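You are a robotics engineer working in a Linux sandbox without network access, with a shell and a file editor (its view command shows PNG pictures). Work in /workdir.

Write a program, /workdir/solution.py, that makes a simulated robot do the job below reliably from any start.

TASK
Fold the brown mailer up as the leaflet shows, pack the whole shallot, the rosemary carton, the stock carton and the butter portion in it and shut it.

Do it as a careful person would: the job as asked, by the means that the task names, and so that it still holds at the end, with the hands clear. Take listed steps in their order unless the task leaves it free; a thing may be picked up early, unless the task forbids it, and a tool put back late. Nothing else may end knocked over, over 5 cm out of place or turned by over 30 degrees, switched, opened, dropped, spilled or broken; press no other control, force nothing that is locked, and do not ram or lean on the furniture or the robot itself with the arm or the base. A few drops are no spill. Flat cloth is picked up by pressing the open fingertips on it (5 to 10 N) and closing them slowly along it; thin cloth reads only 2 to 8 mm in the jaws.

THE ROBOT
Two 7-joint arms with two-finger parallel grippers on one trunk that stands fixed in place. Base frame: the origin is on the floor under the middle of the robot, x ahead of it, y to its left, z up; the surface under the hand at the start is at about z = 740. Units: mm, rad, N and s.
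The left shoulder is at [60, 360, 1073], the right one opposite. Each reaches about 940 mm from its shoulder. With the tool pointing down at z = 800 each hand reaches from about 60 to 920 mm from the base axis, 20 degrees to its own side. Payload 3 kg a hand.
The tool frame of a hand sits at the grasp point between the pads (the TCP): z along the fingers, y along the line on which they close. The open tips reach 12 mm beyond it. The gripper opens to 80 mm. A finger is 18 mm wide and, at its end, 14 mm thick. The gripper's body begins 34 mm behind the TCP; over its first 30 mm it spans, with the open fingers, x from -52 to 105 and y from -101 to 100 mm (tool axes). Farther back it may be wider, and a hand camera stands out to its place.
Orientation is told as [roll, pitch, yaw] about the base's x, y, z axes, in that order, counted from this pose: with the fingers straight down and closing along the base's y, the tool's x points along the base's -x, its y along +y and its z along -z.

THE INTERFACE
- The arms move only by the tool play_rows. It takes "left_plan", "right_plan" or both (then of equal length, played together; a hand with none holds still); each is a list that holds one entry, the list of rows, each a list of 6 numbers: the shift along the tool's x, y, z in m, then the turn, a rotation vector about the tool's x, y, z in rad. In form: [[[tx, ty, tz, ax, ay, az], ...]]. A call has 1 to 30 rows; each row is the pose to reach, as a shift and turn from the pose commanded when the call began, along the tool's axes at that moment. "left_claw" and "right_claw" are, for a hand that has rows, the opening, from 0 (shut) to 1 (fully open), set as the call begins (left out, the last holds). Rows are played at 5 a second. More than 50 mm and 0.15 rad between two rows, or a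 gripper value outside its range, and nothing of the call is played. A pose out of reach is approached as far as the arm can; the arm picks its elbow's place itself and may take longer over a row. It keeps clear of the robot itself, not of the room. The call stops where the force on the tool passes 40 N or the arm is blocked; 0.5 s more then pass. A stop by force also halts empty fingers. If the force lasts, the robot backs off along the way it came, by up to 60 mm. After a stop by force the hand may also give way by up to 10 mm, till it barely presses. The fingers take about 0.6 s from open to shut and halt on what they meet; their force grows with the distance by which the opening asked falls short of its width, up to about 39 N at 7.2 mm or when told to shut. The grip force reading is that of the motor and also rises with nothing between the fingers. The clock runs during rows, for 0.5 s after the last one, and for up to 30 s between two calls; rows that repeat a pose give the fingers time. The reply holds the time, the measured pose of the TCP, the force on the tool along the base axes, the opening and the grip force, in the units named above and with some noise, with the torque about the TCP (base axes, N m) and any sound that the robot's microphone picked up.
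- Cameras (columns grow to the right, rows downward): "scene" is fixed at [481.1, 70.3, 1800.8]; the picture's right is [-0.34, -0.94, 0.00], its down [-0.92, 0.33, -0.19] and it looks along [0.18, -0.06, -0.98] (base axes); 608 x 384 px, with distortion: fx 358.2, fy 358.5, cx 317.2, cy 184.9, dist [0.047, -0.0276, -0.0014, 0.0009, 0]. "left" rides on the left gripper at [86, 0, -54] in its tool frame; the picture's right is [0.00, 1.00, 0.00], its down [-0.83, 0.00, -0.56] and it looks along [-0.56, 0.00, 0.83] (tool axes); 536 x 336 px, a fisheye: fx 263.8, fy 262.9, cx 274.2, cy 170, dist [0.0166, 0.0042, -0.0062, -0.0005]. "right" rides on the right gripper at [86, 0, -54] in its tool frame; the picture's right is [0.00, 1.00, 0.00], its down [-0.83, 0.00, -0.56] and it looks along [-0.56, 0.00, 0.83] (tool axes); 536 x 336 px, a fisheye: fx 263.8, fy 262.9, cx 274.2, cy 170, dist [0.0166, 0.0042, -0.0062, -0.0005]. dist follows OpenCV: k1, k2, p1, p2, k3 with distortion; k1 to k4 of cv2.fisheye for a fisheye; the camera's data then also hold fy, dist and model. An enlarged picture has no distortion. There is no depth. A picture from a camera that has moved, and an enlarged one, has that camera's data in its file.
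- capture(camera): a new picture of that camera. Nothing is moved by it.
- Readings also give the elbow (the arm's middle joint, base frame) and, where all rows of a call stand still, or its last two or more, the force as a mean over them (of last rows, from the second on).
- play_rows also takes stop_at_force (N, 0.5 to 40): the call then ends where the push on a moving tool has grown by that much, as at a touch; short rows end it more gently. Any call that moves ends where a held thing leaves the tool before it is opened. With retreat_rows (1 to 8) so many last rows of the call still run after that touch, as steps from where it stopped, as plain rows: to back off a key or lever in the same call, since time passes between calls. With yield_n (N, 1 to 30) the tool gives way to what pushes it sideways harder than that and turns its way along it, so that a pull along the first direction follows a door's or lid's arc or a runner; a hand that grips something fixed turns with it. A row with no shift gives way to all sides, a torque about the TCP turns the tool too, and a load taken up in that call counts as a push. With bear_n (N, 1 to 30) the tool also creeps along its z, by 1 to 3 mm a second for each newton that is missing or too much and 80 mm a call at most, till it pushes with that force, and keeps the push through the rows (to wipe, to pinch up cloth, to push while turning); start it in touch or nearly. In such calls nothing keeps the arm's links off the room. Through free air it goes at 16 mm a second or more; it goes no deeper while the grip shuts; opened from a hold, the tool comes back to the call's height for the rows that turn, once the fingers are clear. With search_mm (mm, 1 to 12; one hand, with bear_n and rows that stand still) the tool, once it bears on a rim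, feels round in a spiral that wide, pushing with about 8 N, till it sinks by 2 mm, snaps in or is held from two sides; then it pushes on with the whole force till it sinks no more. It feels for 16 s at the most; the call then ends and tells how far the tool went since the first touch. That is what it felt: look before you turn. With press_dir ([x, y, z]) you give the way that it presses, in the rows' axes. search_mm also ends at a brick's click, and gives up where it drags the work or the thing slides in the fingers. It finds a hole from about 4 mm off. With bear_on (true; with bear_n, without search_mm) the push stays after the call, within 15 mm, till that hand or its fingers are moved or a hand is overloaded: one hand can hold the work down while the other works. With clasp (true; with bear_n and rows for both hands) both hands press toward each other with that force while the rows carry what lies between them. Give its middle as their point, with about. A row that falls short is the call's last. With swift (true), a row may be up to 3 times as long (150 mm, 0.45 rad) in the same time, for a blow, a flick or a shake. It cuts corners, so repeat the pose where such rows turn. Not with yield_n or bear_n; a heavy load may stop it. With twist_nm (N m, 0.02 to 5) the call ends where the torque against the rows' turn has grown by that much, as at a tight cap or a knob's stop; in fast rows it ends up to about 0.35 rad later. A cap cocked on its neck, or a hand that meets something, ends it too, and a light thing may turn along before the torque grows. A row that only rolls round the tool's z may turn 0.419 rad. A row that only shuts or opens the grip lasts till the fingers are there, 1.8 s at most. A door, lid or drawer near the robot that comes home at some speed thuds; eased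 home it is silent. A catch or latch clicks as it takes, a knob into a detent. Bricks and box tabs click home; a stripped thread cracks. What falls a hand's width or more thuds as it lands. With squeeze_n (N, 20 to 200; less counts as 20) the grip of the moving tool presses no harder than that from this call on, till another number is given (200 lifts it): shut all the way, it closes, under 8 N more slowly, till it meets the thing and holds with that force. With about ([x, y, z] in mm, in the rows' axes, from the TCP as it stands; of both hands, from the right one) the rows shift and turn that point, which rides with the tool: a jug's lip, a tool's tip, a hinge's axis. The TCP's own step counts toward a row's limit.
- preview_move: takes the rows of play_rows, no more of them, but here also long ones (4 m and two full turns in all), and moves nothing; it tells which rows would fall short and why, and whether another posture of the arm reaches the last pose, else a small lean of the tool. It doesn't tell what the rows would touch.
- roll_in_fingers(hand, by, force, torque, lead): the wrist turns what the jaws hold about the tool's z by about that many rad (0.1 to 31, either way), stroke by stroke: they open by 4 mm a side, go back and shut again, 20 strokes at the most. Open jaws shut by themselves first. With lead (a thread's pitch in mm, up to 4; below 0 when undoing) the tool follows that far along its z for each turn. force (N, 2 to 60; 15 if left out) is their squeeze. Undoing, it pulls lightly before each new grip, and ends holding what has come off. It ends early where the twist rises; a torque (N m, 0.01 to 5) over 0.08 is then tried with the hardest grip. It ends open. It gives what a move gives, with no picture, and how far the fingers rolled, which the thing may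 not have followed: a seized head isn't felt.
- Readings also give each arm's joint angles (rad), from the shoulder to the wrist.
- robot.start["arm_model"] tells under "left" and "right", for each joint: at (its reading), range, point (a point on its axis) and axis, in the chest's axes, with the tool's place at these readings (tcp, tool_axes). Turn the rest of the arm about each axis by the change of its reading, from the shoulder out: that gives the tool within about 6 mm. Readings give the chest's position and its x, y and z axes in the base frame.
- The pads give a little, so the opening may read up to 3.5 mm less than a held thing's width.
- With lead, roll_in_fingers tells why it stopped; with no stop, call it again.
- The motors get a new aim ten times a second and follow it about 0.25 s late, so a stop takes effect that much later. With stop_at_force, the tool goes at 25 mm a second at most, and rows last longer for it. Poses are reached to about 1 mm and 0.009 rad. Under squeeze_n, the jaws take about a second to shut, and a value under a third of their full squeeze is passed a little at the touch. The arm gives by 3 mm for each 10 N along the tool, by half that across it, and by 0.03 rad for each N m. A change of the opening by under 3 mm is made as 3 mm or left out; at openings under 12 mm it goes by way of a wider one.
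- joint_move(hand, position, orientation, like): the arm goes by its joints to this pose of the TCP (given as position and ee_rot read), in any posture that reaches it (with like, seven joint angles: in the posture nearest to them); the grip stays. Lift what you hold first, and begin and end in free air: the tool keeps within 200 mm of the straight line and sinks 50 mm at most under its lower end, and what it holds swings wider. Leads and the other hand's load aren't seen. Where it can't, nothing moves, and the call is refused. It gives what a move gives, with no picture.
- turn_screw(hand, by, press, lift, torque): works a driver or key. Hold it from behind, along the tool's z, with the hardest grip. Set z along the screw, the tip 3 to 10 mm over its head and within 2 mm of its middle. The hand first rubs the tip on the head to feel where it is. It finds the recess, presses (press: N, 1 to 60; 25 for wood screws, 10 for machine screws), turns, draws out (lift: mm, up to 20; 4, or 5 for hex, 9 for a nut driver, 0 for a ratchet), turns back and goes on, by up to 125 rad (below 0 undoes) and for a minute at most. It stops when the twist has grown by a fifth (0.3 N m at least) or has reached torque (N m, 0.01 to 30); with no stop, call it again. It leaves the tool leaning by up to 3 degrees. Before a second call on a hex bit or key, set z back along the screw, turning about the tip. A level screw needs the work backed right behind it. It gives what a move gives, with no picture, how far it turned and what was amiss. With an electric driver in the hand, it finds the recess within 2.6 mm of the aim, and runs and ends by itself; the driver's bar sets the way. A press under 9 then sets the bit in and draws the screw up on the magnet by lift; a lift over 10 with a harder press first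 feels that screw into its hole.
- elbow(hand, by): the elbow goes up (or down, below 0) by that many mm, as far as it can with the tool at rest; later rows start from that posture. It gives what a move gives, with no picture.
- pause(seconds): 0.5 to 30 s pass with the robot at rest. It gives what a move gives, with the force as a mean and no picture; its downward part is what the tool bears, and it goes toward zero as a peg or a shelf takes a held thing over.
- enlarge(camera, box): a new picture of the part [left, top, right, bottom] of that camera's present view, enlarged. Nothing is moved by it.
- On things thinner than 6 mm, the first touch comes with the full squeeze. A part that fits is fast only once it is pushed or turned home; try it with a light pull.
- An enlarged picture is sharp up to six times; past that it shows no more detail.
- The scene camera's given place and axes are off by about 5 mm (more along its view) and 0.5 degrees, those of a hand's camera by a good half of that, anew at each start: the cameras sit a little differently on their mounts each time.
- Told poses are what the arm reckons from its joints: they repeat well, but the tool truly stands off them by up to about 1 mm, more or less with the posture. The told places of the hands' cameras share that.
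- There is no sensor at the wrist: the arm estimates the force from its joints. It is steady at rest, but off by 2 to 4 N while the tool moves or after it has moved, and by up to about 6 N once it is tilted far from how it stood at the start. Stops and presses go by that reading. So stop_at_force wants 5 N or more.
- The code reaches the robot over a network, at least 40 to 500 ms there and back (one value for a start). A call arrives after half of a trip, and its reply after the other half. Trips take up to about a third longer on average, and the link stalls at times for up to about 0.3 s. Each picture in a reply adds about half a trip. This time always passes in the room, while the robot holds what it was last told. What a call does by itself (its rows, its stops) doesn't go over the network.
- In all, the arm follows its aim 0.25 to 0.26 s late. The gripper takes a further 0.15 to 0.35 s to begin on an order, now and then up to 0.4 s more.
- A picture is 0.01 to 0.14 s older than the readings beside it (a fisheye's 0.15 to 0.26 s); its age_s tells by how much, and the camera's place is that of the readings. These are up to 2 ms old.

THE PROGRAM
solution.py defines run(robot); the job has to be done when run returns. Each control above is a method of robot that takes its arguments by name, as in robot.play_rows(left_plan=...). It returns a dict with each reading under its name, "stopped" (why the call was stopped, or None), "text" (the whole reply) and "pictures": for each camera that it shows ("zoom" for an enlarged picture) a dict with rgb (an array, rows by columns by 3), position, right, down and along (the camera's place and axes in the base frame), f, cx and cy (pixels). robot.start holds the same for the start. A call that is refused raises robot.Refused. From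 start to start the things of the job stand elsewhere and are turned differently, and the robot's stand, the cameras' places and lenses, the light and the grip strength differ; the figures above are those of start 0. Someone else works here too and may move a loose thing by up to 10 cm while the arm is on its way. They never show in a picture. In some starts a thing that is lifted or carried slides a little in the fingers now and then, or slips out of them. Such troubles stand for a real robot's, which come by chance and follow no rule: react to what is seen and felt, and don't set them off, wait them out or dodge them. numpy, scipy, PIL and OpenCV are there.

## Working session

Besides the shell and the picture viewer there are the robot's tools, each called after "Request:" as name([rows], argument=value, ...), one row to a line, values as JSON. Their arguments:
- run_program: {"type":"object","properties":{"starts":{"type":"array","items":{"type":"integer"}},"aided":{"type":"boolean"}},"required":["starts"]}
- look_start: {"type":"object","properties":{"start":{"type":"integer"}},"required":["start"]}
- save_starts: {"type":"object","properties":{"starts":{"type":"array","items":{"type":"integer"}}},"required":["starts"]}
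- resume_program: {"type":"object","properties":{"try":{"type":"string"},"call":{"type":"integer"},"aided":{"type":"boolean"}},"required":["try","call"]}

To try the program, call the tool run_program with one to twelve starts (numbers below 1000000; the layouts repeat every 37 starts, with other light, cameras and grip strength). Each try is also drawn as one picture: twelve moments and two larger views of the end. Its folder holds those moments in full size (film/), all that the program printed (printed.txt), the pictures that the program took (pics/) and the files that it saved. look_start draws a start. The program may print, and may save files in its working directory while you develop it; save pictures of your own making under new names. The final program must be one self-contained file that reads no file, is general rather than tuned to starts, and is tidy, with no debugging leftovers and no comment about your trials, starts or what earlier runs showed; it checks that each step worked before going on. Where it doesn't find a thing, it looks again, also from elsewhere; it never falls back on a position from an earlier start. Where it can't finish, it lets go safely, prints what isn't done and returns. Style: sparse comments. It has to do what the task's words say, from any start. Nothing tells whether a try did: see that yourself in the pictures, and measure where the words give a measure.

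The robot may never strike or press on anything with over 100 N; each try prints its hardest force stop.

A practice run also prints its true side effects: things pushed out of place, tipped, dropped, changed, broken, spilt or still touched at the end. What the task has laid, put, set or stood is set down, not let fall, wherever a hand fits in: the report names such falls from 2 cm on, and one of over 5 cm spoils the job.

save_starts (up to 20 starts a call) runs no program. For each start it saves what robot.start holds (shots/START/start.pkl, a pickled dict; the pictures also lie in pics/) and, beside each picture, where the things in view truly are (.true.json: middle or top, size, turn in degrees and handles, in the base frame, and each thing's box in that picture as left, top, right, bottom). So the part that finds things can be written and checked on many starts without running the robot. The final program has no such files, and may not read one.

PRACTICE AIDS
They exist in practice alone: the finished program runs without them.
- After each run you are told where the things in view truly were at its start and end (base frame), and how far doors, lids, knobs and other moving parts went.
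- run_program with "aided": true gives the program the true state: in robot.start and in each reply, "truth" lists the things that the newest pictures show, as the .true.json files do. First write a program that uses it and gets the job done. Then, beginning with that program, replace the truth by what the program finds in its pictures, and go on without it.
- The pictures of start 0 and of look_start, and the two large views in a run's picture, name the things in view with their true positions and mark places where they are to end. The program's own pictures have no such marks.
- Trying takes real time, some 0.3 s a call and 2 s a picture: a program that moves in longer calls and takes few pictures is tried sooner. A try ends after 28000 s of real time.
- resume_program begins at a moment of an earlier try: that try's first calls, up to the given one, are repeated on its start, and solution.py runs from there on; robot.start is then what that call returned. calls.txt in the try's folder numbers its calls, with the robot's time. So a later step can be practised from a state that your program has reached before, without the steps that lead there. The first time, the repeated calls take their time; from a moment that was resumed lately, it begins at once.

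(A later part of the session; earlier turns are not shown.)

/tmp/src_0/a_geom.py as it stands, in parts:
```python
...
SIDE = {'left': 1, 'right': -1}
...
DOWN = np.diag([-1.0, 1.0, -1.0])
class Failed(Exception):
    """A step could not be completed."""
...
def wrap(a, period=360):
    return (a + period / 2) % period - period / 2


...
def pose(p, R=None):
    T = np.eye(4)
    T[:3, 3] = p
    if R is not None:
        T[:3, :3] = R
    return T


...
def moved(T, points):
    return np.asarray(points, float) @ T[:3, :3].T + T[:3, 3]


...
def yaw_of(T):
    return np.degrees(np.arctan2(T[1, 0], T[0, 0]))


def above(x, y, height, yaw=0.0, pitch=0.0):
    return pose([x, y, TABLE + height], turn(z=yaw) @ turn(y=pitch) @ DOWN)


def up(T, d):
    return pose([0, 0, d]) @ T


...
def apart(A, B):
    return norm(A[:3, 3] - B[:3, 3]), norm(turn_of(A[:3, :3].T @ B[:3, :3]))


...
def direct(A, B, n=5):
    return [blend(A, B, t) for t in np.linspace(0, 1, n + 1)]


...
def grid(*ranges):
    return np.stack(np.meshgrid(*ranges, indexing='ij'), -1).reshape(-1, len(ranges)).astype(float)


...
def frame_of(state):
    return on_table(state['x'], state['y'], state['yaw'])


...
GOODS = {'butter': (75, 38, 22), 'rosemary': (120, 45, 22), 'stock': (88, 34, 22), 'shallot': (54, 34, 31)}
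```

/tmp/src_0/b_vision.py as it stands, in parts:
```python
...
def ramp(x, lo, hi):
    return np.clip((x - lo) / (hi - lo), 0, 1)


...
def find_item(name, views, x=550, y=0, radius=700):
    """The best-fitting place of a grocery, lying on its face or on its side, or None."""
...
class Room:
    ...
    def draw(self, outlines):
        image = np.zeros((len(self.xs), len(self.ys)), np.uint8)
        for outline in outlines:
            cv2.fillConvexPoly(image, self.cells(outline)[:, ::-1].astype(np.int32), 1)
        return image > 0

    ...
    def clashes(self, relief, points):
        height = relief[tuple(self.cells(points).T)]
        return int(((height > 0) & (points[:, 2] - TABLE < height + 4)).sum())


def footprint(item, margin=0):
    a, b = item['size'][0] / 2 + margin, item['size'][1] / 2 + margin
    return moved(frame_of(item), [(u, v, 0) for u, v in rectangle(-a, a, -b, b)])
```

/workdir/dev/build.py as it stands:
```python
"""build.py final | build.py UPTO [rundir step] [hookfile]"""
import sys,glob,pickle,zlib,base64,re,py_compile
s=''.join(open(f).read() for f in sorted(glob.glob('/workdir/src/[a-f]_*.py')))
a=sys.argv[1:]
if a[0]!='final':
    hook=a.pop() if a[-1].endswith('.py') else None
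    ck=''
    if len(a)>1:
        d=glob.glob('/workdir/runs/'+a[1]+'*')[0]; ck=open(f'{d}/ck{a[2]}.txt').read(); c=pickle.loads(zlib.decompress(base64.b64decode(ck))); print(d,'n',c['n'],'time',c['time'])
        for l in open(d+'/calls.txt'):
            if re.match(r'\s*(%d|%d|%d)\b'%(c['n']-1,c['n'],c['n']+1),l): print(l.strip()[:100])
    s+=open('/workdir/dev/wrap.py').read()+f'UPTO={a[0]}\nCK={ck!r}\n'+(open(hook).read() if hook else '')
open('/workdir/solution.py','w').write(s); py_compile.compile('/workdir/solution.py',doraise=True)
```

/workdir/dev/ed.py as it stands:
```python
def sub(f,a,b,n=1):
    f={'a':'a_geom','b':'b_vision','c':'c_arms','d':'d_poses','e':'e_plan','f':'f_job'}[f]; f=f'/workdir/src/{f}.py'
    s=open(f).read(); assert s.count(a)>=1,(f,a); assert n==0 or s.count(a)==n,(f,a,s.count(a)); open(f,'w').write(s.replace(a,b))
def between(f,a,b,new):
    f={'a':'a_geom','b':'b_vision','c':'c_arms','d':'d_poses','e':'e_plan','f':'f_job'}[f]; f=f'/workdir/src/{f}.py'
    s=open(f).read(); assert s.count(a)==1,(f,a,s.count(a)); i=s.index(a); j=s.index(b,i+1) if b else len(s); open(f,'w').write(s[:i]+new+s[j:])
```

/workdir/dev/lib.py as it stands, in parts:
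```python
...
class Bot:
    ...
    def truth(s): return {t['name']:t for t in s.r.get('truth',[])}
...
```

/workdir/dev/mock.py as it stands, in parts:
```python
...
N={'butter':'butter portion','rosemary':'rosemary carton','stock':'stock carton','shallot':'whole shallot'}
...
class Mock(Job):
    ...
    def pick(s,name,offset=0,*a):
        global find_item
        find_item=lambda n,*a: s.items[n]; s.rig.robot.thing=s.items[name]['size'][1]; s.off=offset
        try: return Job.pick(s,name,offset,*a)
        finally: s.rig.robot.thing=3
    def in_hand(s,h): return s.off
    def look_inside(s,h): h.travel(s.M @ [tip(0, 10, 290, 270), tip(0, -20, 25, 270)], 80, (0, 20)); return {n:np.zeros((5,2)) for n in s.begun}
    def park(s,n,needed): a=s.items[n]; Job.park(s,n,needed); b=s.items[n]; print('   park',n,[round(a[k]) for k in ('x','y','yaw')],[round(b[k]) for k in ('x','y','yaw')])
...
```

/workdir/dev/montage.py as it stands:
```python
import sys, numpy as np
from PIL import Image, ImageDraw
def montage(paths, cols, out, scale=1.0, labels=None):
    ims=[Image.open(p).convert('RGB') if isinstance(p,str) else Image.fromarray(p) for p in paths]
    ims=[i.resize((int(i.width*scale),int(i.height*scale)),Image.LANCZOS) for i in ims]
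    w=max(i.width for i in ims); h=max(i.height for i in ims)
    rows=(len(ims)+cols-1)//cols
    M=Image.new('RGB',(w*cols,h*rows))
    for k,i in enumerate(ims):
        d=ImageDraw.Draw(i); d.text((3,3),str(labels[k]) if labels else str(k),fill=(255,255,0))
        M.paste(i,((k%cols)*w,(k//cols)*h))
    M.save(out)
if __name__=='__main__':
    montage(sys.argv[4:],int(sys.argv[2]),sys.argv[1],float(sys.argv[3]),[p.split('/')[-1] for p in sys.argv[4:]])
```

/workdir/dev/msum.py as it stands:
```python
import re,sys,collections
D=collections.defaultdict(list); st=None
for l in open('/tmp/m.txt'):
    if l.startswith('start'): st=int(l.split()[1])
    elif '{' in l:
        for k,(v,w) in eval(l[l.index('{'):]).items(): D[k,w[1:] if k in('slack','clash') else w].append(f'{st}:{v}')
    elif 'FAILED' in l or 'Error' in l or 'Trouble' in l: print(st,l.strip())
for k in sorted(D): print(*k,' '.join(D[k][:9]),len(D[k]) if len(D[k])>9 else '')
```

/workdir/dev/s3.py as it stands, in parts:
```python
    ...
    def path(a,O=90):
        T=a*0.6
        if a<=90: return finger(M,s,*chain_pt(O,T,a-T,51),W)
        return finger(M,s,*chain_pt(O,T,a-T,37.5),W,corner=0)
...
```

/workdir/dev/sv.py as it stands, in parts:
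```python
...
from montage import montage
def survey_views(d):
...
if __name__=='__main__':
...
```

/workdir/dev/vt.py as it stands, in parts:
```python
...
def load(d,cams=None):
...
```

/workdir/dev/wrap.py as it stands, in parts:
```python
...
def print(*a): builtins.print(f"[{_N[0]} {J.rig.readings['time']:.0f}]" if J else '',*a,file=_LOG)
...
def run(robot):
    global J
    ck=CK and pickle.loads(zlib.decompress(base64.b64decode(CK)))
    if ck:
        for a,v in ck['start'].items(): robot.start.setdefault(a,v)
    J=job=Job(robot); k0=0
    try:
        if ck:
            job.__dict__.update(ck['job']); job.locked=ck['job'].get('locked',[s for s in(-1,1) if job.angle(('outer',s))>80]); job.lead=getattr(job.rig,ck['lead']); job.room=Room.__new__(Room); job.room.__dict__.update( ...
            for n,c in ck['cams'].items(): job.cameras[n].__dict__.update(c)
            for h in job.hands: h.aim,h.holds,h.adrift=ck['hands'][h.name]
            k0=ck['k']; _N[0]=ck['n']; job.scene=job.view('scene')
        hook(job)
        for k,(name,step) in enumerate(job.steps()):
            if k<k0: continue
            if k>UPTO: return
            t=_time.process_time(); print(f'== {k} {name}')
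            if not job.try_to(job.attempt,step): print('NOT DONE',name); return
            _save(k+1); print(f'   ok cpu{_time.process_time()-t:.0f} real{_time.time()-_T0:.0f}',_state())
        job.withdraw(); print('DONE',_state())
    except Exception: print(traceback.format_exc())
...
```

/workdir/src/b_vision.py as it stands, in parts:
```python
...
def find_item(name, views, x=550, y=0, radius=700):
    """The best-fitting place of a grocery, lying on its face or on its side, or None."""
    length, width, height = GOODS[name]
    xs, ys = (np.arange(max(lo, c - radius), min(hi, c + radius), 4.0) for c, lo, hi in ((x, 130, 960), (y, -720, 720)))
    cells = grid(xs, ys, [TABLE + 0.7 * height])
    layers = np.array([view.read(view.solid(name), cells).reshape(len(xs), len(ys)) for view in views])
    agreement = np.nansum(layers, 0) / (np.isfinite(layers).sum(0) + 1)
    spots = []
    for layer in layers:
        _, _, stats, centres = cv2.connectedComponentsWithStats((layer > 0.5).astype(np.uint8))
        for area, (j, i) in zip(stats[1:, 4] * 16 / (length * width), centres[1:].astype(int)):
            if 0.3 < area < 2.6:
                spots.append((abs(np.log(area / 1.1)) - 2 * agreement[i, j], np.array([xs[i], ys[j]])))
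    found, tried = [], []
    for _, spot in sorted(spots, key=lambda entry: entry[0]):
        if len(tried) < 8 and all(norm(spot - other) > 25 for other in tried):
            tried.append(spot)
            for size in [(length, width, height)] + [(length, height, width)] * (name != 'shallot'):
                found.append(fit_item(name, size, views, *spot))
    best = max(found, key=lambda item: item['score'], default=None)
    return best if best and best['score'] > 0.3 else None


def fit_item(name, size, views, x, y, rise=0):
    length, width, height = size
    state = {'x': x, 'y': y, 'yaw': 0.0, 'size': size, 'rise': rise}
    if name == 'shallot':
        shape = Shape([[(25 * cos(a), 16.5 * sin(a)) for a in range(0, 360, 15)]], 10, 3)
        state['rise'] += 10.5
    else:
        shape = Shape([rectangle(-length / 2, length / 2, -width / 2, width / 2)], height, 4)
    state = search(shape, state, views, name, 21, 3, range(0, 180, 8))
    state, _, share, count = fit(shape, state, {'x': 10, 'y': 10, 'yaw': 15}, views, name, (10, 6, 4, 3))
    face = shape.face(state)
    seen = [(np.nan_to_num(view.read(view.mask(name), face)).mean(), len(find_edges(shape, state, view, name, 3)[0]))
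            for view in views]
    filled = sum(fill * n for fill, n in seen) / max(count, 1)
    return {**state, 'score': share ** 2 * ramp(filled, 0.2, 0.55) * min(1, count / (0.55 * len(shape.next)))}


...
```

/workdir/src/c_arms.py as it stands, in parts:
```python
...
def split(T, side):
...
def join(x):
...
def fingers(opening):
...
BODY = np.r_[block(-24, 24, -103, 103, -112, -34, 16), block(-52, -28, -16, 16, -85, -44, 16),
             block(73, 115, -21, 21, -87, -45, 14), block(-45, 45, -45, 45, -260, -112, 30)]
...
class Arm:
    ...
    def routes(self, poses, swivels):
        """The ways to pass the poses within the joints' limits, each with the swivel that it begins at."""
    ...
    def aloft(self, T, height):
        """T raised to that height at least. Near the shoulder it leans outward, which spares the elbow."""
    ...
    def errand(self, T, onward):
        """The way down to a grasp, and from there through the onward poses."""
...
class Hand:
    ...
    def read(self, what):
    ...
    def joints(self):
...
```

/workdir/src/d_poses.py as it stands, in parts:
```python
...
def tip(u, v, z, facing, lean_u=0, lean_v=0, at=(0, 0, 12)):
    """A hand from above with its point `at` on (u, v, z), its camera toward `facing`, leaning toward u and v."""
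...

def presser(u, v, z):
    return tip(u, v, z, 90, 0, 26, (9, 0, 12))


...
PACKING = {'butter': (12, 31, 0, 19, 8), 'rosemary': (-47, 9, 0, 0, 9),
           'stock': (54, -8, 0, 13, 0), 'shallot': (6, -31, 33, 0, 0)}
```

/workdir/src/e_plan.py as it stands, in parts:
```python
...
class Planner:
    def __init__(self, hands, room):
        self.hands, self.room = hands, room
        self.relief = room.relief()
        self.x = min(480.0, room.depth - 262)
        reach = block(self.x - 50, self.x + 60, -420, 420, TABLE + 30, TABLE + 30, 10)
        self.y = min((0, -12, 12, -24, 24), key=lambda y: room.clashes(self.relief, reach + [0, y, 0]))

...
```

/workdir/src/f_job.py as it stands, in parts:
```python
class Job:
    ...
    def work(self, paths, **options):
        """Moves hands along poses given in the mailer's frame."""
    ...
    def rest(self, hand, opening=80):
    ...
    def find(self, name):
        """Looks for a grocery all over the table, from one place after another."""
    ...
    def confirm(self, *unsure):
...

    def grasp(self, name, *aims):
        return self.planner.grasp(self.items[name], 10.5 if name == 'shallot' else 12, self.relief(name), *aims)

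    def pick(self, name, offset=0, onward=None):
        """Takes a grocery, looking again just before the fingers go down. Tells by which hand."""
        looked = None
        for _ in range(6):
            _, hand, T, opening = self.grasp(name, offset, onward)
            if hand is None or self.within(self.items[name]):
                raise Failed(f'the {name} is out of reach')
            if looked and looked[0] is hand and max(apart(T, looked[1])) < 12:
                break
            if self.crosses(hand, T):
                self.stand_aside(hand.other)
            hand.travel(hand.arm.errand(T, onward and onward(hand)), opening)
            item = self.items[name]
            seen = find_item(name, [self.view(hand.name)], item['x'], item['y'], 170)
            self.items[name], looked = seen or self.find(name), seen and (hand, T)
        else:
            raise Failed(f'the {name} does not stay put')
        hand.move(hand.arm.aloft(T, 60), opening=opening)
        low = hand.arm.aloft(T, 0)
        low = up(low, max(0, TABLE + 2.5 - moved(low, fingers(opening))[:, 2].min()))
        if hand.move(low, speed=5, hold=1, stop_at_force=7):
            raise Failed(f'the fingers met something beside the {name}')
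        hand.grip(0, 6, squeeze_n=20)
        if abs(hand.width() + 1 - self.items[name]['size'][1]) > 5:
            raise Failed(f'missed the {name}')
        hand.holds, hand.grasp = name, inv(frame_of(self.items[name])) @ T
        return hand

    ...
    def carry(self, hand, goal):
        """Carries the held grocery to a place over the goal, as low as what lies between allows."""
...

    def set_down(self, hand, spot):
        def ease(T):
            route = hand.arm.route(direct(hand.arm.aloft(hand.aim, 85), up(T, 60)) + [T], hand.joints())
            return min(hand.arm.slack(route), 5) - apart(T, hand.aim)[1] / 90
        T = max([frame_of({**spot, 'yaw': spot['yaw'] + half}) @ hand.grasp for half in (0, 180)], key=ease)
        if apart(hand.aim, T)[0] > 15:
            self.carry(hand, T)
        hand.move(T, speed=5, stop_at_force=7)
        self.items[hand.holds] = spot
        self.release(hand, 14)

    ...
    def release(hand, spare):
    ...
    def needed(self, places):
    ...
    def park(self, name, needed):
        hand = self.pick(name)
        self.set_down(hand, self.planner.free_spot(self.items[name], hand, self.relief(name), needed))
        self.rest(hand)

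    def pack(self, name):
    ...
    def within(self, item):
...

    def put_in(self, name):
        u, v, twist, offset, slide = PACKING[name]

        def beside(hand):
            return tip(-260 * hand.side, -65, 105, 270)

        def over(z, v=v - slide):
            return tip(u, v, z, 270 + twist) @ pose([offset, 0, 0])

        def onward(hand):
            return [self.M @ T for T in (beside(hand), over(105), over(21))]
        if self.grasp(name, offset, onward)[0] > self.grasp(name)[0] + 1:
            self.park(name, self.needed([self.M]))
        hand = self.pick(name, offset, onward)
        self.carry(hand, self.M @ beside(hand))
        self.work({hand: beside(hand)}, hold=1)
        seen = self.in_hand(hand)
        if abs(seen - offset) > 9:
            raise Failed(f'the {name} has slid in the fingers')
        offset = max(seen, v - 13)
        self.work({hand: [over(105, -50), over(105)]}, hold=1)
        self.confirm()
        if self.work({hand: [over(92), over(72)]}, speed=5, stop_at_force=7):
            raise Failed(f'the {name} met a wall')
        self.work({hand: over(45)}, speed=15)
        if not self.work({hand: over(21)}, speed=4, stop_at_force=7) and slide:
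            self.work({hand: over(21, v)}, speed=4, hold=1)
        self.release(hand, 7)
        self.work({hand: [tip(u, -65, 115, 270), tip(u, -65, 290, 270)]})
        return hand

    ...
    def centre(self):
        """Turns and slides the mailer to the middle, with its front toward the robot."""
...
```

```bash
cd /workdir/dev && python3 - <<'E'
import sys; sys.path.insert(0,'.')
from ed import *
sub('b',"""    return {**state, 'score': share ** 2 * ramp(filled, 0.2, 0.55) * min(1, count / (0.55 * len(shape.next)))}""",
"""    support = count / (0.55 * len(shape.next))
    return {**state, 'score': share ** 2 * ramp(filled, 0.2, 0.55) * min(support, support ** 0.5)}""")
sub('b',"if 0.3 < area < 2.6:","if 0.3 < area < 2.6 and np.hypot(xs[i], ys[j]) < 940:")
E
cat > it.py <<'E'
exec(open('/workdir/dev/sv.py').read().rsplit("if __name__",1)[0])
import warnings; warnings.simplefilter('ignore')
TN={'butter':'butter portion','rosemary':'rosemary carton','stock':'stock carton','shallot':'whole shallot'}
_fi=fit_item; F=[]
def fit_item(*a,**k): r=_fi(*a,**k); F.append(r); return r
for d in sys.argv[1:]:
    try: V,S,C=survey_views(d); c=ck(d,1)
    except Exception as e: continue
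    T={}
    for f in glob.glob('/workdir/shots/%d/pics/*.true.json'%(int(d.split('start')[1])%37)):
        j=json.load(open(f))
        for t in (j if isinstance(j,list) else j.get('things',[])): T[t['name']]=t
    o=[]
    for n in GOODS:
        F.clear(); r=find_item(n,V); t=T.get(TN[n])
        rival=max([f['score'] for f in F if r and np.hypot(f['x']-r['x'],f['y']-r['y'])>30],default=0)
        twin=max([f['score'] for f in F if r and np.hypot(f['x']-r['x'],f['y']-r['y'])<=30 and f['size']!=r['size']],default=0)
        o.append(f"{n[:2]} "+('NONE' if not r else f"{r['score']:.1f}/{twin:.1f}/{rival:.1f} e"+('?' if not t else '%.0f'%np.hypot(r['x']-t['centre'][0],r['y']-t['centre'][1]))+('' if r['size']==GOODS[n] else ' SIDE')))
    print(d.split('/')[-1],' | '.join(o),flush=True)
E
(python3 it.py ../runs/08[1-4]*; ) > /tmp/it1.txt 2>&1 & python3 it.py ../runs/08[6-7]* > /tmp/it2.txt 2>&1; wait; cat /tmp/it1.txt /tmp/it2.txt
```

```text
081_start10 bu 1.3/0.1/0.5 e1 | ro 2.5/0.7/0.8 e2 | st 2.1/1.2/0.0 e1 | sh 3.0/0.0/1.1 e1
081_start15 bu 2.4/1.0/0.8 e2 | ro 3.2/0.9/0.5 e1 | st 1.9/1.3/0.0 e2 | sh 3.0/0.0/0.7 e5
081_start31 bu 2.9/1.4/0.9 e1 | ro 2.8/0.2/0.5 e2 | st 2.3/1.5/0.0 e1 | sh 2.8/0.0/0.7 e4
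081_start4 bu 1.3/0.3/0.7 e1 | ro 3.2/0.8/0.7 e1 | st 2.4/1.3/0.0 e1 | sh 2.8/0.0/1.0 e3
082_start10 bu 1.2/0.6/0.5 e1 | ro 2.5/0.7/0.6 e3 | st 2.2/1.2/0.0 e0 | sh 3.0/0.0/1.1 e1
082_start15 bu 2.5/1.1/0.7 e2 | ro 3.2/0.7/0.5 e1 | st 1.9/1.3/0.0 e2 | sh 3.0/0.0/0.7 e5
082_start23 bu 1.8/0.8/0.0 e3 | ro 3.0/0.4/0.5 e2 | st 2.3/1.2/0.0 e2 | sh 2.6/0.0/0.7 e4
082_start30 bu 2.2/0.5/0.3 e1 | ro 2.9/1.0/0.4 e3 | st 1.8/1.2/0.0 e1 | sh 3.0/0.0/1.0 e7
084_start15 bu 2.4/1.0/0.8 e2 | ro 3.2/0.9/0.5 e1 | st 1.9/1.3/0.0 e2 | sh 3.0/0.0/0.7 e5
084_start16 bu 2.8/0.9/0.5 e2 | ro 2.9/0.5/0.6 e3 | st 2.6/1.5/0.0 e2 | sh 2.5/0.0/0.5 e4
084_start17 bu 1.6/0.8/0.8 e1 | ro 3.0/1.1/0.4 e1 | st 2.1/1.8/0.0 e0 | sh 3.0/0.0/1.0 e3
084_start18 bu 1.8/0.2/0.6 e2 | ro 3.3/0.6/0.5 e1 | st 1.6/1.2/0.0 e2 | sh 2.9/0.0/1.0 e5
084_start23 bu 1.8/0.7/0.1 e3 | ro 3.0/0.4/0.8 e2 | st 2.3/1.2/0.0 e2 | sh 2.6/0.0/0.8 e4
084_start4 bu 1.3/0.3/0.7 e1 | ro 3.2/0.8/0.7 e1 | st 2.4/1.4/0.0 e1 | sh 2.7/0.0/1.1 e3
086_start15 bu 2.4/0.9/0.5 e2 | ro 3.2/0.8/0.4 e1 | st 1.8/1.3/0.0 e2 | sh 3.0/0.0/0.7 e5
086_start25 bu 2.4/2.1/0.1 e1 | ro 2.9/0.8/0.3 e1 | st 2.3/1.9/0.0 e1 | sh 3.3/0.0/0.7 e5
086_start27 bu 2.4/1.2/0.5 e1 | ro 2.9/1.1/0.5 e1 | st 2.8/1.3/0.0 e0 | sh 3.5/0.0/0.6 e3
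086_start28 bu 1.3/0.4/0.8 e1 | ro 3.1/1.0/0.6 e2 | st 2.4/1.3/0.0 e1 | sh 3.3/0.0/0.9 e2
086_start29 bu 2.9/1.7/0.9 e1 | ro 2.7/0.8/0.4 e2 | st 2.8/1.2/0.0 e3 | sh 2.6/0.0/0.6 e4
086_start4 bu 1.3/0.5/0.6 e1 | ro 3.2/0.8/0.7 e1 | st 2.4/1.3/0.0 e1 | sh 2.8/0.0/1.0 e3
087_start19 bu 2.9/1.3/0.5 e0 | ro 2.2/0.0/0.4 e1 | st 2.4/1.0/0.0 e1 | sh 2.6/0.0/1.0 e4
087_start21 bu 2.3/1.1/0.8 e0 | ro 2.9/1.1/0.5 e1 | st 2.5/1.3/0.0 e1 | sh 2.6/0.0/0.9 e5
087_start22 bu 1.7/0.9/0.4 e2 | ro 3.1/0.8/0.5 e2 | st 3.0/1.5/0.0 e1 | sh 2.4/0.0/0.7 e4
087_start24 bu 3.0/1.9/0.1 e1 | ro 2.5/1.1/0.8 e2 | st 2.0/1.4/0.0 e1 | sh 3.0/0.0/0.8 e3
```

```bash
cd /workdir/dev && python3 - <<'E'
import sys; sys.path.insert(0,'.')
from ed import *
sub('e',"""        self.relief = room.relief()
""","""        self.relief = room.relief()
        self.foiled = []
""")
between('e',"    def grasp(self",None,'''    def clashes(self, relief, T, opening):
        """How much of a hand at T is in the way of things; a pose that has been foiled before counts too."""
        foiled = any(max(apart(T, other)) < 12 for other in self.foiled)
        return self.room.clashes(relief, moved(T, np.r_[BODY, fingers(opening)])) + 3 * foiled

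    def grasp(self, item, relief, offset=0, onward=None):
        """The best way to take an item and go on to the onward poses: its cost, the hand, the pose and the opening."""
        plans = []
        for hand in [hand for hand in self.hands if hand.side * item['y'] > -120]:
            for T in grips(item, offset):
                poses = hand.arm.errand(T, onward and onward(hand))
                slack = max([hand.arm.slack(route) for _, route in hand.arm.routes(poses, (0, 30))], default=0)
                cost = abs(wrap(yaw_of(T @ pose(0, DOWN)) + 20 * hand.side)) / 180 + 2 * (slack < 12)
                cost += max(0, -hand.side * item['y']) / 10
                for spare in (22, 12) * int(slack > 1):
                    opening = item['size'][1] + spare
                    plans.append((cost + self.clashes(relief, poses[2], opening) - spare / 50, hand, T, opening))
        return min(plans, key=lambda entry: entry[0], default=(np.inf, None, None, None))

    def placing(self, hand, spot, relief):
        """The easier way round for the hand to set what it holds on the spot: how easy it is, and the pose."""
        plans = []
        for half in (0, 180):
            T = frame_of({**spot, 'yaw': spot['yaw'] + half}) @ hand.grasp
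            route = hand.arm.route(direct(hand.arm.aloft(hand.aim, 85), up(T, 60)) + [T], hand.joints())
            ease = min(hand.arm.slack(route), 5) - apart(T, hand.aim)[1] / 90
            plans.append((ease - 5 * self.clashes(relief, T, spot['size'][1] + 14), T))
        return max(plans, key=lambda entry: entry[0])

    def free_spot(self, item, hand, relief, needed, offset, onward):
        """The nearest place on the hand's side where the item is out of the way and easy to take again."""
        spots = grid(range(380, 790, 12), np.arange(340, 620, 12) * hand.side, (0, 90))
        cost = norm(spots[:, :2] - [item['x'], item['y']], axis=1) + 0.6 * np.abs(spots[:, 0] - 500) + spots[:, 2]
        taken = needed | ~self.room.bare | (relief > 0)
        relief = cv2.dilate(relief, np.ones((5, 5)))
        for x, y, yaw in spots[np.argsort(cost)]:
            spot = {**item, 'x': x, 'y': y, 'yaw': -yaw * hand.side}
            if (not taken[self.room.draw([footprint(spot, 10)])].any()
                    and not self.clashes(relief, grips(spot, offset)[0], item['size'][1] + 12)
                    and self.placing(hand, spot, relief)[0] > 0 and self.grasp(spot, relief, offset, onward)[0] < 0.5):
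                return spot
        raise Failed('there is no free spot on the table')
''')
sub('d',"def presser(u, v, z):",'''def grips(item, offset):
    """The two ways round to take a grocery from above, in the base frame."""
    return [above(item['x'], item['y'], 22.5 if 'rise' in item and item['rise'] else 24, item['yaw'] + half)
            @ pose([offset, 0, 0]) for half in (0, 180)]


def beside_box(side):
    return tip(-260 * side, -65, 105, 270)


def over_place(name, z, offset, slid=False):
    """The hand that holds a grocery over its place in the box."""
    u, v, twist, _, slide = PACKING[name]
    return tip(u, v if slid else v - slide, z, 270 + twist) @ pose([offset, 0, 0])


def presser(u, v, z):'''.replace("22.5 if 'rise' in item and item['rise'] else 24","22.5 if item['rise'] else 24"))
sub('f',"self.planner.grasp(self.items[name], 10.5 if name == 'shallot' else 12, self.relief(name), *aims)","self.planner.grasp(self.items[name], self.relief(name), *aims)")
sub('f',"""            if hand is None or self.within(self.items[name]):
                raise Failed(f'the {name} is out of reach')""","""            if hand is None or self.within(self.items[name]):
                self.items[name] = self.find(name)
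                raise Failed(f'the {name} is out of reach')""")
sub('f',"""stop_at_force=7):
            raise Failed(f'the fingers met something beside the {name}')""","""stop_at_force=7):
            self.planner.foiled.append(low)
            raise Failed(f'the hand met something beside the {name}')""")
between('f',"    def set_down(self","        if apart(hand.aim, T)[0] > 15","""    def set_down(self, hand, spot):
        T = self.planner.placing(hand, spot, self.relief(hand.holds))[1]
""")
sub('f',"""        self.set_down(hand, self.planner.free_spot(self.items[name], hand, self.relief(name), needed))
        self.rest(hand)
""","""        self.set_down(hand, self.planner.free_spot(self.items[name], hand, self.relief(name), needed, *self.aims(name)))
        self.rest(hand)

    def aims(self, name):
        \"\"\"How far off its middle a grocery is held for packing, and the poses that a hand then has to pass.\"\"\"
        offset, M = PACKING[name][3], self.M if self.locked else self.planner.centre()
        return offset, lambda hand: M @ [beside_box(hand.side), *[over_place(name, z, offset) for z in (105, 21)]]
""")
between('f',"    def put_in(self","    def look_inside",'''    def put_in(self, name):
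        u, v, _, offset, slide = PACKING[name]
        if self.grasp(name, *self.aims(name))[0] > self.grasp(name)[0] + 1:
            self.park(name, self.needed([self.M]))
        hand = self.pick(name, *self.aims(name))
        self.carry(hand, self.M @ beside_box(hand.side))
        self.work({hand: beside_box(hand.side)}, hold=1)
        seen = self.in_hand(hand)
        if abs(seen - offset) > 9:
            raise Failed(f'the {name} has slid in the fingers')

        def over(z, slid=False):
            return over_place(name, z, max(seen, v - 13), slid)
        self.work({hand: [pose([0, -50 - v + slide, 0]) @ over(105), over(105)]}, hold=1)
        self.confirm()
        if self.work({hand: [over(92), over(72)]}, speed=5, stop_at_force=7):
            raise Failed(f'the {name} met a wall')
        self.work({hand: over(45)}, speed=15)
        if not self.work({hand: over(21)}, speed=4, stop_at_force=7) and slide:
            self.work({hand: over(21, True)}, speed=4, hold=1)
        self.release(hand, 7)
        self.work({hand: [tip(u, -65, 115, 270), tip(u, -65, 290, 270)]})
        return hand

''')
E
grep -n "rise" ../src/*.py | cut -c1-170; cat mock.py | sed -n 1,200p | cut -c1-220; cat mall.sh mall2.sh
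```

```text
../src/a_geom.py:176:        return [up(frame_of(state), state.get('rise', 0))]
../src/b_vision.py:255:def fit_item(name, size, views, x, y, rise=0):
../src/b_vision.py:257:    state = {'x': x, 'y': y, 'yaw': 0.0, 'size': size, 'rise': rise}
../src/b_vision.py:260:        state['rise'] += 10.5
../src/c_arms.py:279:    def rise(self, height):
../src/d_poses.py:13:    return [above(item['x'], item['y'], 22.5 if item['rise'] else 24, item['yaw'] + half)
../src/f_job.py:94:        hand.rise(310 if self.box and self.angle('back') else 200)
../src/f_job.py:509:        hand.rise(320)
../src/f_job.py:753:        hand.rise(300)
exec(open('/workdir/dev/vt.py').read())
import pickle,os,builtins
N={'butter':'butter portion','rosemary':'rosemary carton','stock':'stock carton','shallot':'whole shallot'}
BOXES=np.array([[[-24,-104,-115],[24,104,-34]],[[-52,-16,-85],[-28,16,-44]],[[76,-16,-85],[113,16,-48]],[[24,-8,-100],[80,8,-68]],[[-45,-45,-260],[45,45,-105]],[[-30,-92,-165],[30,92,-115]],[[-10,-60,-34],[10,60,12]]],fl
PTS=np.concatenate([block(B[0,0],B[1,0],B[0,1],B[1,1],B[0,2],B[1,2],22) for B in BOXES])
def hand_gap(A,B):
    if norm(A[:3,3]-B[:3,3])>480: return 300
    return min(norm(np.maximum(0,np.maximum(X[0]-P,P-X[1])),axis=1).min() for T in (inv(A)@B,inv(B)@A) for P in [moved(T,PTS)] for X in BOXES)
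def box_gap(T,box,w,parts=BODY):
    P=moved(T,parts); best=(1e9,None)
    for (n,(_,_,o)),F in zip(PANELS.items(),MAILER.frames(box)):
        Q=moved(inv(F),P); d=np.hypot(np.minimum(depth_in(o,Q),0),Q[:,2]-1.6).min()-1.6
        best=min(best,(d,str(n)))
    return best
class Fake:
    class Refused(Exception): pass
    def __init__(s,i):
        s.start=pickle.load(open(f'/workdir/shots/{i}/start.pkl','rb')); s.r={k:v for k,v in s.start.items() if k.startswith(('left_','right_'))}
        s.arm={h:Arm(s.start,h) for h in SIDE}; s.q={h:np.degrees(s.r[h+'_joint angles']) for h in SIDE}
        s.T={h:pose(s.r[h+'_position'],Rotation.from_euler('xyz',s.r[h+'_ee_rot']).as_matrix()@DOWN) for h in SIDE}; s.t=0; s.n=0; s.job=None; s.reset(); s.verbose=False; s.heard=''
    def reset(s): s.worst={}
    def note(s,k,v,tag=''):
        if v<s.worst.get(k,(1e9,))[0]:
            f=sys._getframe(); L=[]
            while f:
                if 'f_job' in f.f_code.co_filename and f.f_code.co_name not in('work','both','attempt','try_to','run','<lambda>'): L.append(f'{f.f_code.co_name}:{f.f_lineno}')
                f=f.f_back
            s.worst[k]=(round(v),str(tag)+'@'+'<'.join(L[:2]))
    def audit(s,hs):
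        for h in hs:
            a=s.arm[h]; m=np.minimum(s.q[h]-a.range[:,0],a.range[:,1]-s.q[h]); s.note('slack',a.slack(s.q[h]),h[0]+'q%d'%(np.argmin(m)+1))
            j=s.job
            if j.room:
                P=moved(s.T[h],np.r_[BODY,fingers(s.r[h+'_grip_width'])]); s.note('clash',-j.room.clashes(j.planner.relief,P),h[0])
                if s.T[h][2,3]<TABLE+330 and s.verbose: s.note('box',*box_gap(s.T[h],j.box,0))
                if s.T[h][2,3]<TABLE+330 and s.verbose and s.free: s.note('tipbox',*box_gap(s.T[h],j.box,0,fingers(s.r[h+'_grip_width'])))
                low=P[P[:,2]<TABLE+40]
                if len(low) and s.verbose: s.note('lowy',335-np.abs(low[:,1]).max(),h[0])
        if all(np.isfinite(s.q[h]).all() for h in SIDE): s.note('arm',arm_gap(*[s.arm[h].bones(s.q[h]) for h in SIDE]))
        s.note('hand',hand_gap(s.T['left'],s.T['right']))
    def reply(s):
        for h in SIDE:
            s.r[h+'_position']=s.T[h][:3,3].tolist(); s.r[h+'_ee_rot']=Rotation.from_matrix(s.T[h][:3,:3]@DOWN).as_euler('xyz').tolist(); s.r[h+'_joint angles']=np.radians(s.q[h]).tolist()
        s.n+=1; s.t+=0.8; return dict(s.r,text='heard: click, click',stopped=None)
    def play_rows(s,**k):
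        hs=[h for h in SIDE if h+'_plan' in k]; T0=dict(s.T); R={h:np.array(k[h+'_plan'][0]) for h in hs}; n=len(R[hs[0]]); assert 1<=n<=30 and all(len(R[h])==n for h in hs)
        json.dumps(k); s.free='travel' in [f.f_code.co_name for f in frames()]
        for h in hs:
            if h+'_claw' in k:
                c=k[h+'_claw']; assert 0<=c<=1; s.r[h+'_grip_width']=max(c*80,s.thing)
        for i in range(n):
            for h in hs:
                T=T0[h]@pose(R[h][i,:3]*1000,turn(*np.degrees(R[h][i,3:]))); d,a=apart(T,s.T[h]); assert d<=50 and a<=8.59,(d,a)
                s.T[h]=T; q=s.arm[h].solve(T,s.q[h])
                if not np.isfinite(q).all(): s.note('slack',-99,h[0])
                else: s.q[h]=q
            if i%2==0 or i==n-1: s.audit(hs)
        s.t+=n*0.2; return s.reply()
    thing=3
    def joint_move(s,hand,position,orientation,like):
        q0=s.q[hand]; q1=np.degrees(like); s.free=True
        for t in np.linspace(0,1,9)[1:]: s.q[hand]=q0+(q1-q0)*t; s.T[hand]=s.arm[hand].forward(s.q[hand])[0]; s.audit([hand])
        s.T[hand]=pose(position,Rotation.from_euler('xyz',orientation).as_matrix()@DOWN); s.t+=2.5+np.abs(q1-q0).max()/60; s.swings+=1; return s.reply()
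    swings=0
    def pause(s,seconds): s.t+=seconds; return s.reply()
def frames():
    f=sys._getframe()
    while f: yield f; f=f.f_back
Hand.feel=lambda s,T,d,depth: 0
def room_of(i):
    p=f'/tmp/room{i}.pkl'
    T=truth(i); box=placed_at({},tframe(T)); items={n:dict(x=T[k]['centre'][0],y=T[k]['centre'][1],yaw=T[k]['yaw'],size=GOODS[n]) for n,k in N.items() if k in T}
    c=sorted(glob.glob(f'/workdir/runs/08[1-9]_start{i}/ck1.txt')+glob.glob(f'/workdir/runs/09*_start{i}/ck1.txt'))
    if c:
        import zlib,base64; c=pickle.loads(zlib.decompress(base64.b64decode(open(c[-1]).read()))); r=Room.__new__(Room); r.__dict__.update(c['room']); return c['job']['box'],c['job']['items'],r
    d=sorted(glob.glob(f'/workdir/runs/07[23]_start{i}'))
    if d: V=load(d[-1])[1]; V=V[:3]+V[4:8]
    else: V=[View(Camera(n),loadpic(f'/workdir/shots/{i}/pics/000_{n}.png')) for n in ('scene','left','right')]
    return box,items,Room(V,box,items.values())
class Mock(Job):
    def view(s,n): s.rig.robot.t+=0.4; s.pics+=1
    pics=0
    def survey(s):
        s.sweep(430,360,320,0,25); s.sweep(540,260,270,-90,10); s.sweep(640,230,260,-165,0)
        s.box,s.items,s.room=room_of(s.i); s.planner=Planner(s.hands,s.room)
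    def observe(s,*u): s.view(0); s.view(0); return 0
    def pick(s,name,offset=0,*a):
        global find_item
        find_item=lambda n,*a: s.items[n]; s.rig.robot.thing=s.items[name]['size'][1]; s.off=offset
        try: return Job.pick(s,name,offset,*a)
        finally: s.rig.robot.thing=3
    def in_hand(s,h): return s.off
    def look_inside(s,h): h.travel(s.M @ [tip(0, 10, 290, 270), tip(0, -20, 25, 270)], 80, (0, 20)); return {n:np.zeros((5,2)) for n in s.begun}
    def park(s,n,needed): a=s.items[n]; Job.park(s,n,needed); b=s.items[n]; print('   park',n,[round(a[k]) for k in ('x','y','yaw')],[round(b[k]) for k in ('x','y','yaw')])
    def shove(s,p,d): print('   shove',d,list(p.values())); Job.shove(s,p,d)
    def lift_edge(s,h,u,f): print('   front',h.name,u,f); Job.lift_edge(s,h,u,f)
    def drag(s,h,sd,pl): print('   drag',h.name,sd,round(yaw_of(pl[0])),np.round(pl[-1][:2,3])); Job.drag(s,h,sd,pl)
def mock(i,upto=99,verbose=False):
    F=Fake(i); F.verbose=verbose; j=Mock(F); j.i=i; F.job=j; print('start',i)
    for k,(name,step) in enumerate(j.steps()):
        if k>upto: break
        F.reset(); t0=time.time()
        try: step()
        except Failed as e: print('   FAILED',name,e); break
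        lim=dict(slack=10,clash=0,arm=0,hand=40,box=8,tipbox=25,lowy=0)
        bad={k:v for k,v in F.worst.items() if v[0]<lim[k]}
        if bad or verbose: print('  ',name,f't={F.t:.0f} n={F.n} sw={F.swings} pics={j.pics}',bad)
    return j
if __name__=='__main__':
    for i in eval(sys.argv[1]): mock(i,int(sys.argv[2]),len(sys.argv)>3)
cd /workdir; python3 dev/mock.py ${1:-[0,1,2,3,4,5,6,7,8,9]} 99 > /tmp/m1.txt 2>&1 & python3 /workdir/dev/mock.py ${2:-[10,11,12,13,14,15,20,31,32,33]} 99 > /tmp/m2.txt 2>&1; wait; cat /tmp/m1.txt /tmp/m2.txt > /tmp/m.txt; python3 dev/msum.py | awk '{print}' | grep -v -E "^hand @(fold_side|raise_front)"; grep -E "^start|shove" /tmp/m.txt | tr '\n' ' '
cd /workdir; python3 dev/mock.py "list(range(0,37,2))" $1 > /tmp/m1.txt 2>&1 & python3 /workdir/dev/mock.py "list(range(1,37,2))" $1 > /tmp/m2.txt 2>&1; wait; cat /tmp/m1.txt /tmp/m2.txt > /tmp/m.txt; python3 dev/msum.py | grep -v -E "^hand @(raise_side|fold_side)"; grep -E "^start|shove|front (l|r)|FAILED|Error" /tmp/m.txt | tr '\n' ' ' | sed 's/start/\n/g; s/  */ /g' | tr '\n' ';'
```

```bash
cd /workdir/dev && python3 - <<'E'
import sys; sys.path.insert(0,'.')
from ed import *
sub('b',"def fit_item(name, size, views, x, y, rise=0):","def fit_item(name, size, views, x, y):")
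sub('b',"state = {'x': x, 'y': y, 'yaw': 0.0, 'size': size, 'rise': rise}","state = {'name': name, 'size': size, 'x': x, 'y': y, 'yaw': 0.0}")
sub('b',"state['rise'] += 10.5","state['rise'] = 10.5")
between('d',"    return [above(item['x']","def beside_box","""    height = 22.5 if item['name'] == 'shallot' else 24
    return [above(item['x'], item['y'], height, item['yaw'] + half) @ pose([offset, 0, 0]) for half in (0, 180)]


""")
s=open('mock.py').read()
s=s.replace("s.planner=Planner(s.hands,s.room)\n","s.planner=Planner(s.hands,s.room)\n        for n in s.items: s.items[n]['name']=n\n        T=truth(s.i)\n        for n,k in N.items():\n            if k in T and abs(s.items[n]['y']-T[k]['centre'][1])>50: s.items[n].update(x=T[k]['centre'][0],y=T[k]['centre'][1],yaw=T[k]['yaw'],size=GOODS[n])\n")
s=s.replace("a=s.items[n]; Job.park(s,n,needed); b=s.items[n]; print('   park',n,","a=s.items[n]; t=time.process_time(); Job.park(s,n,needed); b=s.items[n]; print('   park',n,'cpu%.1f'%(time.process_time()-t),")
open('mock.py','w').write(s)
s=open('wrap.py').read()
s=s.replace("            for n,c in ck['cams']","            for n in job.items: job.items[n]['name']=n\n            for n,c in ck['cams']")
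open('wrap.py','w').write(s)
E
cd ..; (timeout 550 python3 dev/mock.py [19,22,4] 12 > /tmp/m1.txt 2>&1 &  timeout 550 python3 dev/mock.py [27,24,15] 12 > /tmp/m2.txt 2>&1; wait); cat /tmp/m1.txt /tmp/m2.txt | grep -v -E "side wall|ear|front|drag" | cut -c1-170
```

```text
start 19
Traceback (most recent call last):
  File "/workdir/dev/mock.py", line 114, in <module>
    for i in eval(sys.argv[1]): mock(i,int(sys.argv[2]),len(sys.argv)>3)
                                ~~~~^^^^^^^^^^^^^^^^^^^^^^^^^^^^^^^^^^^^
  File "/workdir/dev/mock.py", line 107, in mock
    try: step()
         ~~~~^^
  File "/workdir/src/f_job.py", line 33, in attempt
    return step()
  File "/workdir/src/f_job.py", line 249, in <lambda>
    self.attempt(lambda: self.park(min(names, key=lambda name: self.grasp(name)[0]), needed))
                         ~~~~~~~~~^^^^^^^^^^^^^^^^^^^^^^^^^^^^^^^^^^^^^^^^^^^^^^^^^^^^^^^^^^
  File "/workdir/dev/mock.py", line 98, in park
    def park(s,n,needed): a=s.items[n]; t=time.process_time(); Job.park(s,n,needed); b=s.items[n]; print('   park',n,'cpu%.1f'%(time.process_time()-t),[round(a[k]) for k 
                                                               ~~~~~~~~^^^^^^^^^^^^
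  File "/workdir/src/f_job.py", line 258, in park
    self.set_down(hand, self.planner.free_spot(self.items[name], hand, self.relief(name), needed, *self.aims(name)))
                        ~~~~~~~~~~~~~~~~~~~~~~^^^^^^^^^^^^^^^^^^^^^^^^^^^^^^^^^^^^^^^^^^^^^^^^^^^^^^^^^^^^^^^^^^^^^
  File "/workdir/src/e_plan.py", line 132, in free_spot
    and self.placing(hand, spot, relief)[0] > 0 and self.grasp(spot, relief, offset, onward)[0] < 0.5):
                                                    ~~~~~~~~~~^^^^^^^^^^^^^^^^^^^^^^^^^^^^^^
  File "/workdir/src/e_plan.py", line 103, in grasp
    poses = hand.arm.errand(T, onward and onward(hand))
  File "/workdir/src/c_arms.py", line 148, in errand
    return poses + direct(self.aloft(T, 85), onward[0]) + onward[1:] if onward else poses
                                                                        ^^^^^^
ValueError: The truth value of an array with more than one element is ambiguous. Use a.any() or a.all()
start 27
Traceback (most recent call last):
  File "/workdir/dev/mock.py", line 114, in <module>
    for i in eval(sys.argv[1]): mock(i,int(sys.argv[2]),len(sys.argv)>3)
                                ~~~~^^^^^^^^^^^^^^^^^^^^^^^^^^^^^^^^^^^^
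  File "/workdir/dev/mock.py", line 107, in mock
    try: step()
         ~~~~^^
  File "/workdir/src/f_job.py", line 33, in attempt
    return step()
  File "/workdir/src/f_job.py", line 249, in <lambda>
    self.attempt(lambda: self.park(min(names, key=lambda name: self.grasp(name)[0]), needed))
                         ~~~~~~~~~^^^^^^^^^^^^^^^^^^^^^^^^^^^^^^^^^^^^^^^^^^^^^^^^^^^^^^^^^^
  File "/workdir/dev/mock.py", line 98, in park
    def park(s,n,needed): a=s.items[n]; t=time.process_time(); Job.park(s,n,needed); b=s.items[n]; print('   park',n,'cpu%.1f'%(time.process_time()-t),[round(a[k]) for k 
                                                               ~~~~~~~~^^^^^^^^^^^^
  File "/workdir/src/f_job.py", line 258, in park
    self.set_down(hand, self.planner.free_spot(self.items[name], hand, self.relief(name), needed, *self.aims(name)))
                        ~~~~~~~~~~~~~~~~~~~~~~^^^^^^^^^^^^^^^^^^^^^^^^^^^^^^^^^^^^^^^^^^^^^^^^^^^^^^^^^^^^^^^^^^^^^
  File "/workdir/src/e_plan.py", line 132, in free_spot
    and self.placing(hand, spot, relief)[0] > 0 and self.grasp(spot, relief, offset, onward)[0] < 0.5):
                                                    ~~~~~~~~~~^^^^^^^^^^^^^^^^^^^^^^^^^^^^^^
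  File "/workdir/src/e_plan.py", line 103, in grasp
    poses = hand.arm.errand(T, onward and onward(hand))
  File "/workdir/src/c_arms.py", line 148, in errand
    return poses + direct(self.aloft(T, 85), onward[0]) + onward[1:] if onward else poses
                                                                        ^^^^^^
ValueError: The truth value of an array with more than one element is ambiguous. Use a.any() or a.all()
```

```bash
cd /workdir/dev && python3 - <<'E'
import sys; sys.path.insert(0,'.')
from ed import *
sub('c',"return poses + direct(self.aloft(T, 85), onward[0]) + onward[1:] if onward else poses","return poses + direct(self.aloft(T, 85), onward[0]) + list(onward[1:]) if len(onward) else poses")
sub('e',"poses = hand.arm.errand(T, onward and onward(hand))","poses = hand.arm.errand(T, onward(hand) if onward else [])")
sub('f',"hand.arm.errand(T, onward and onward(hand))","hand.arm.errand(T, onward(hand) if onward else [])")
E
cd ..; (timeout 550 python3 dev/mock.py [19,22,4] 12 > /tmp/m1.txt 2>&1 &  timeout 550 python3 dev/mock.py [27,24,15] 12 > /tmp/m2.txt 2>&1; wait); cat /tmp/m1.txt /tmp/m2.txt | grep -v -E "side wall|ear|front|drag" | cut -c1-170 | head -60
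```

```text
start 19
   park stock cpu0.9 [455, -338, 27] [632, -364, 0]
   park butter cpu1.2 [374, -219, 4] [740, -376, 0]
   park shallot cpu0.9 [348, 406, 26] [380, 412, 0]
start 22
   park shallot cpu0.6 [756, 353, -15] [752, 364, 0]
   park stock cpu0.5 [596, -292, 164] [548, -364, 0]
   park rosemary cpu0.5 [560, 333, 119] [524, 376, 0]
   park butter cpu0.6 [421, -283, -74] [656, -376, 0]
start 4
   park stock cpu0.5 [350, -477, 61] [392, -472, 0]
   park rosemary cpu0.5 [580, 259, 64] [536, 376, 0]
   park shallot cpu0.6 [298, 250, 97] [656, 364, 0]
start 27
   park stock cpu0.4 [566, -346, 30] [548, -364, 0]
   park butter cpu0.4 [389, -274, 157] [440, -376, 0]
   park shallot cpu0.4 [720, 160, 42] [572, 364, 0]
   park rosemary cpu0.4 [446, 304, 84] [464, 376, 0]
start 24
   park shallot cpu0.6 [710, 308, 16] [620, 364, 0]
   park butter cpu0.5 [643, -263, 91] [560, -376, 0]
start 15
   park butter cpu0.8 [627, -386, 157] [620, -400, 0]
   park shallot cpu1.0 [570, 120, 57] [500, 340, 0]
   park rosemary cpu0.8 [613, 240, 83] [608, 352, 0]
```

```bash
cd /workdir && python3 dev/build.py 15
```

```text
(no output)
```

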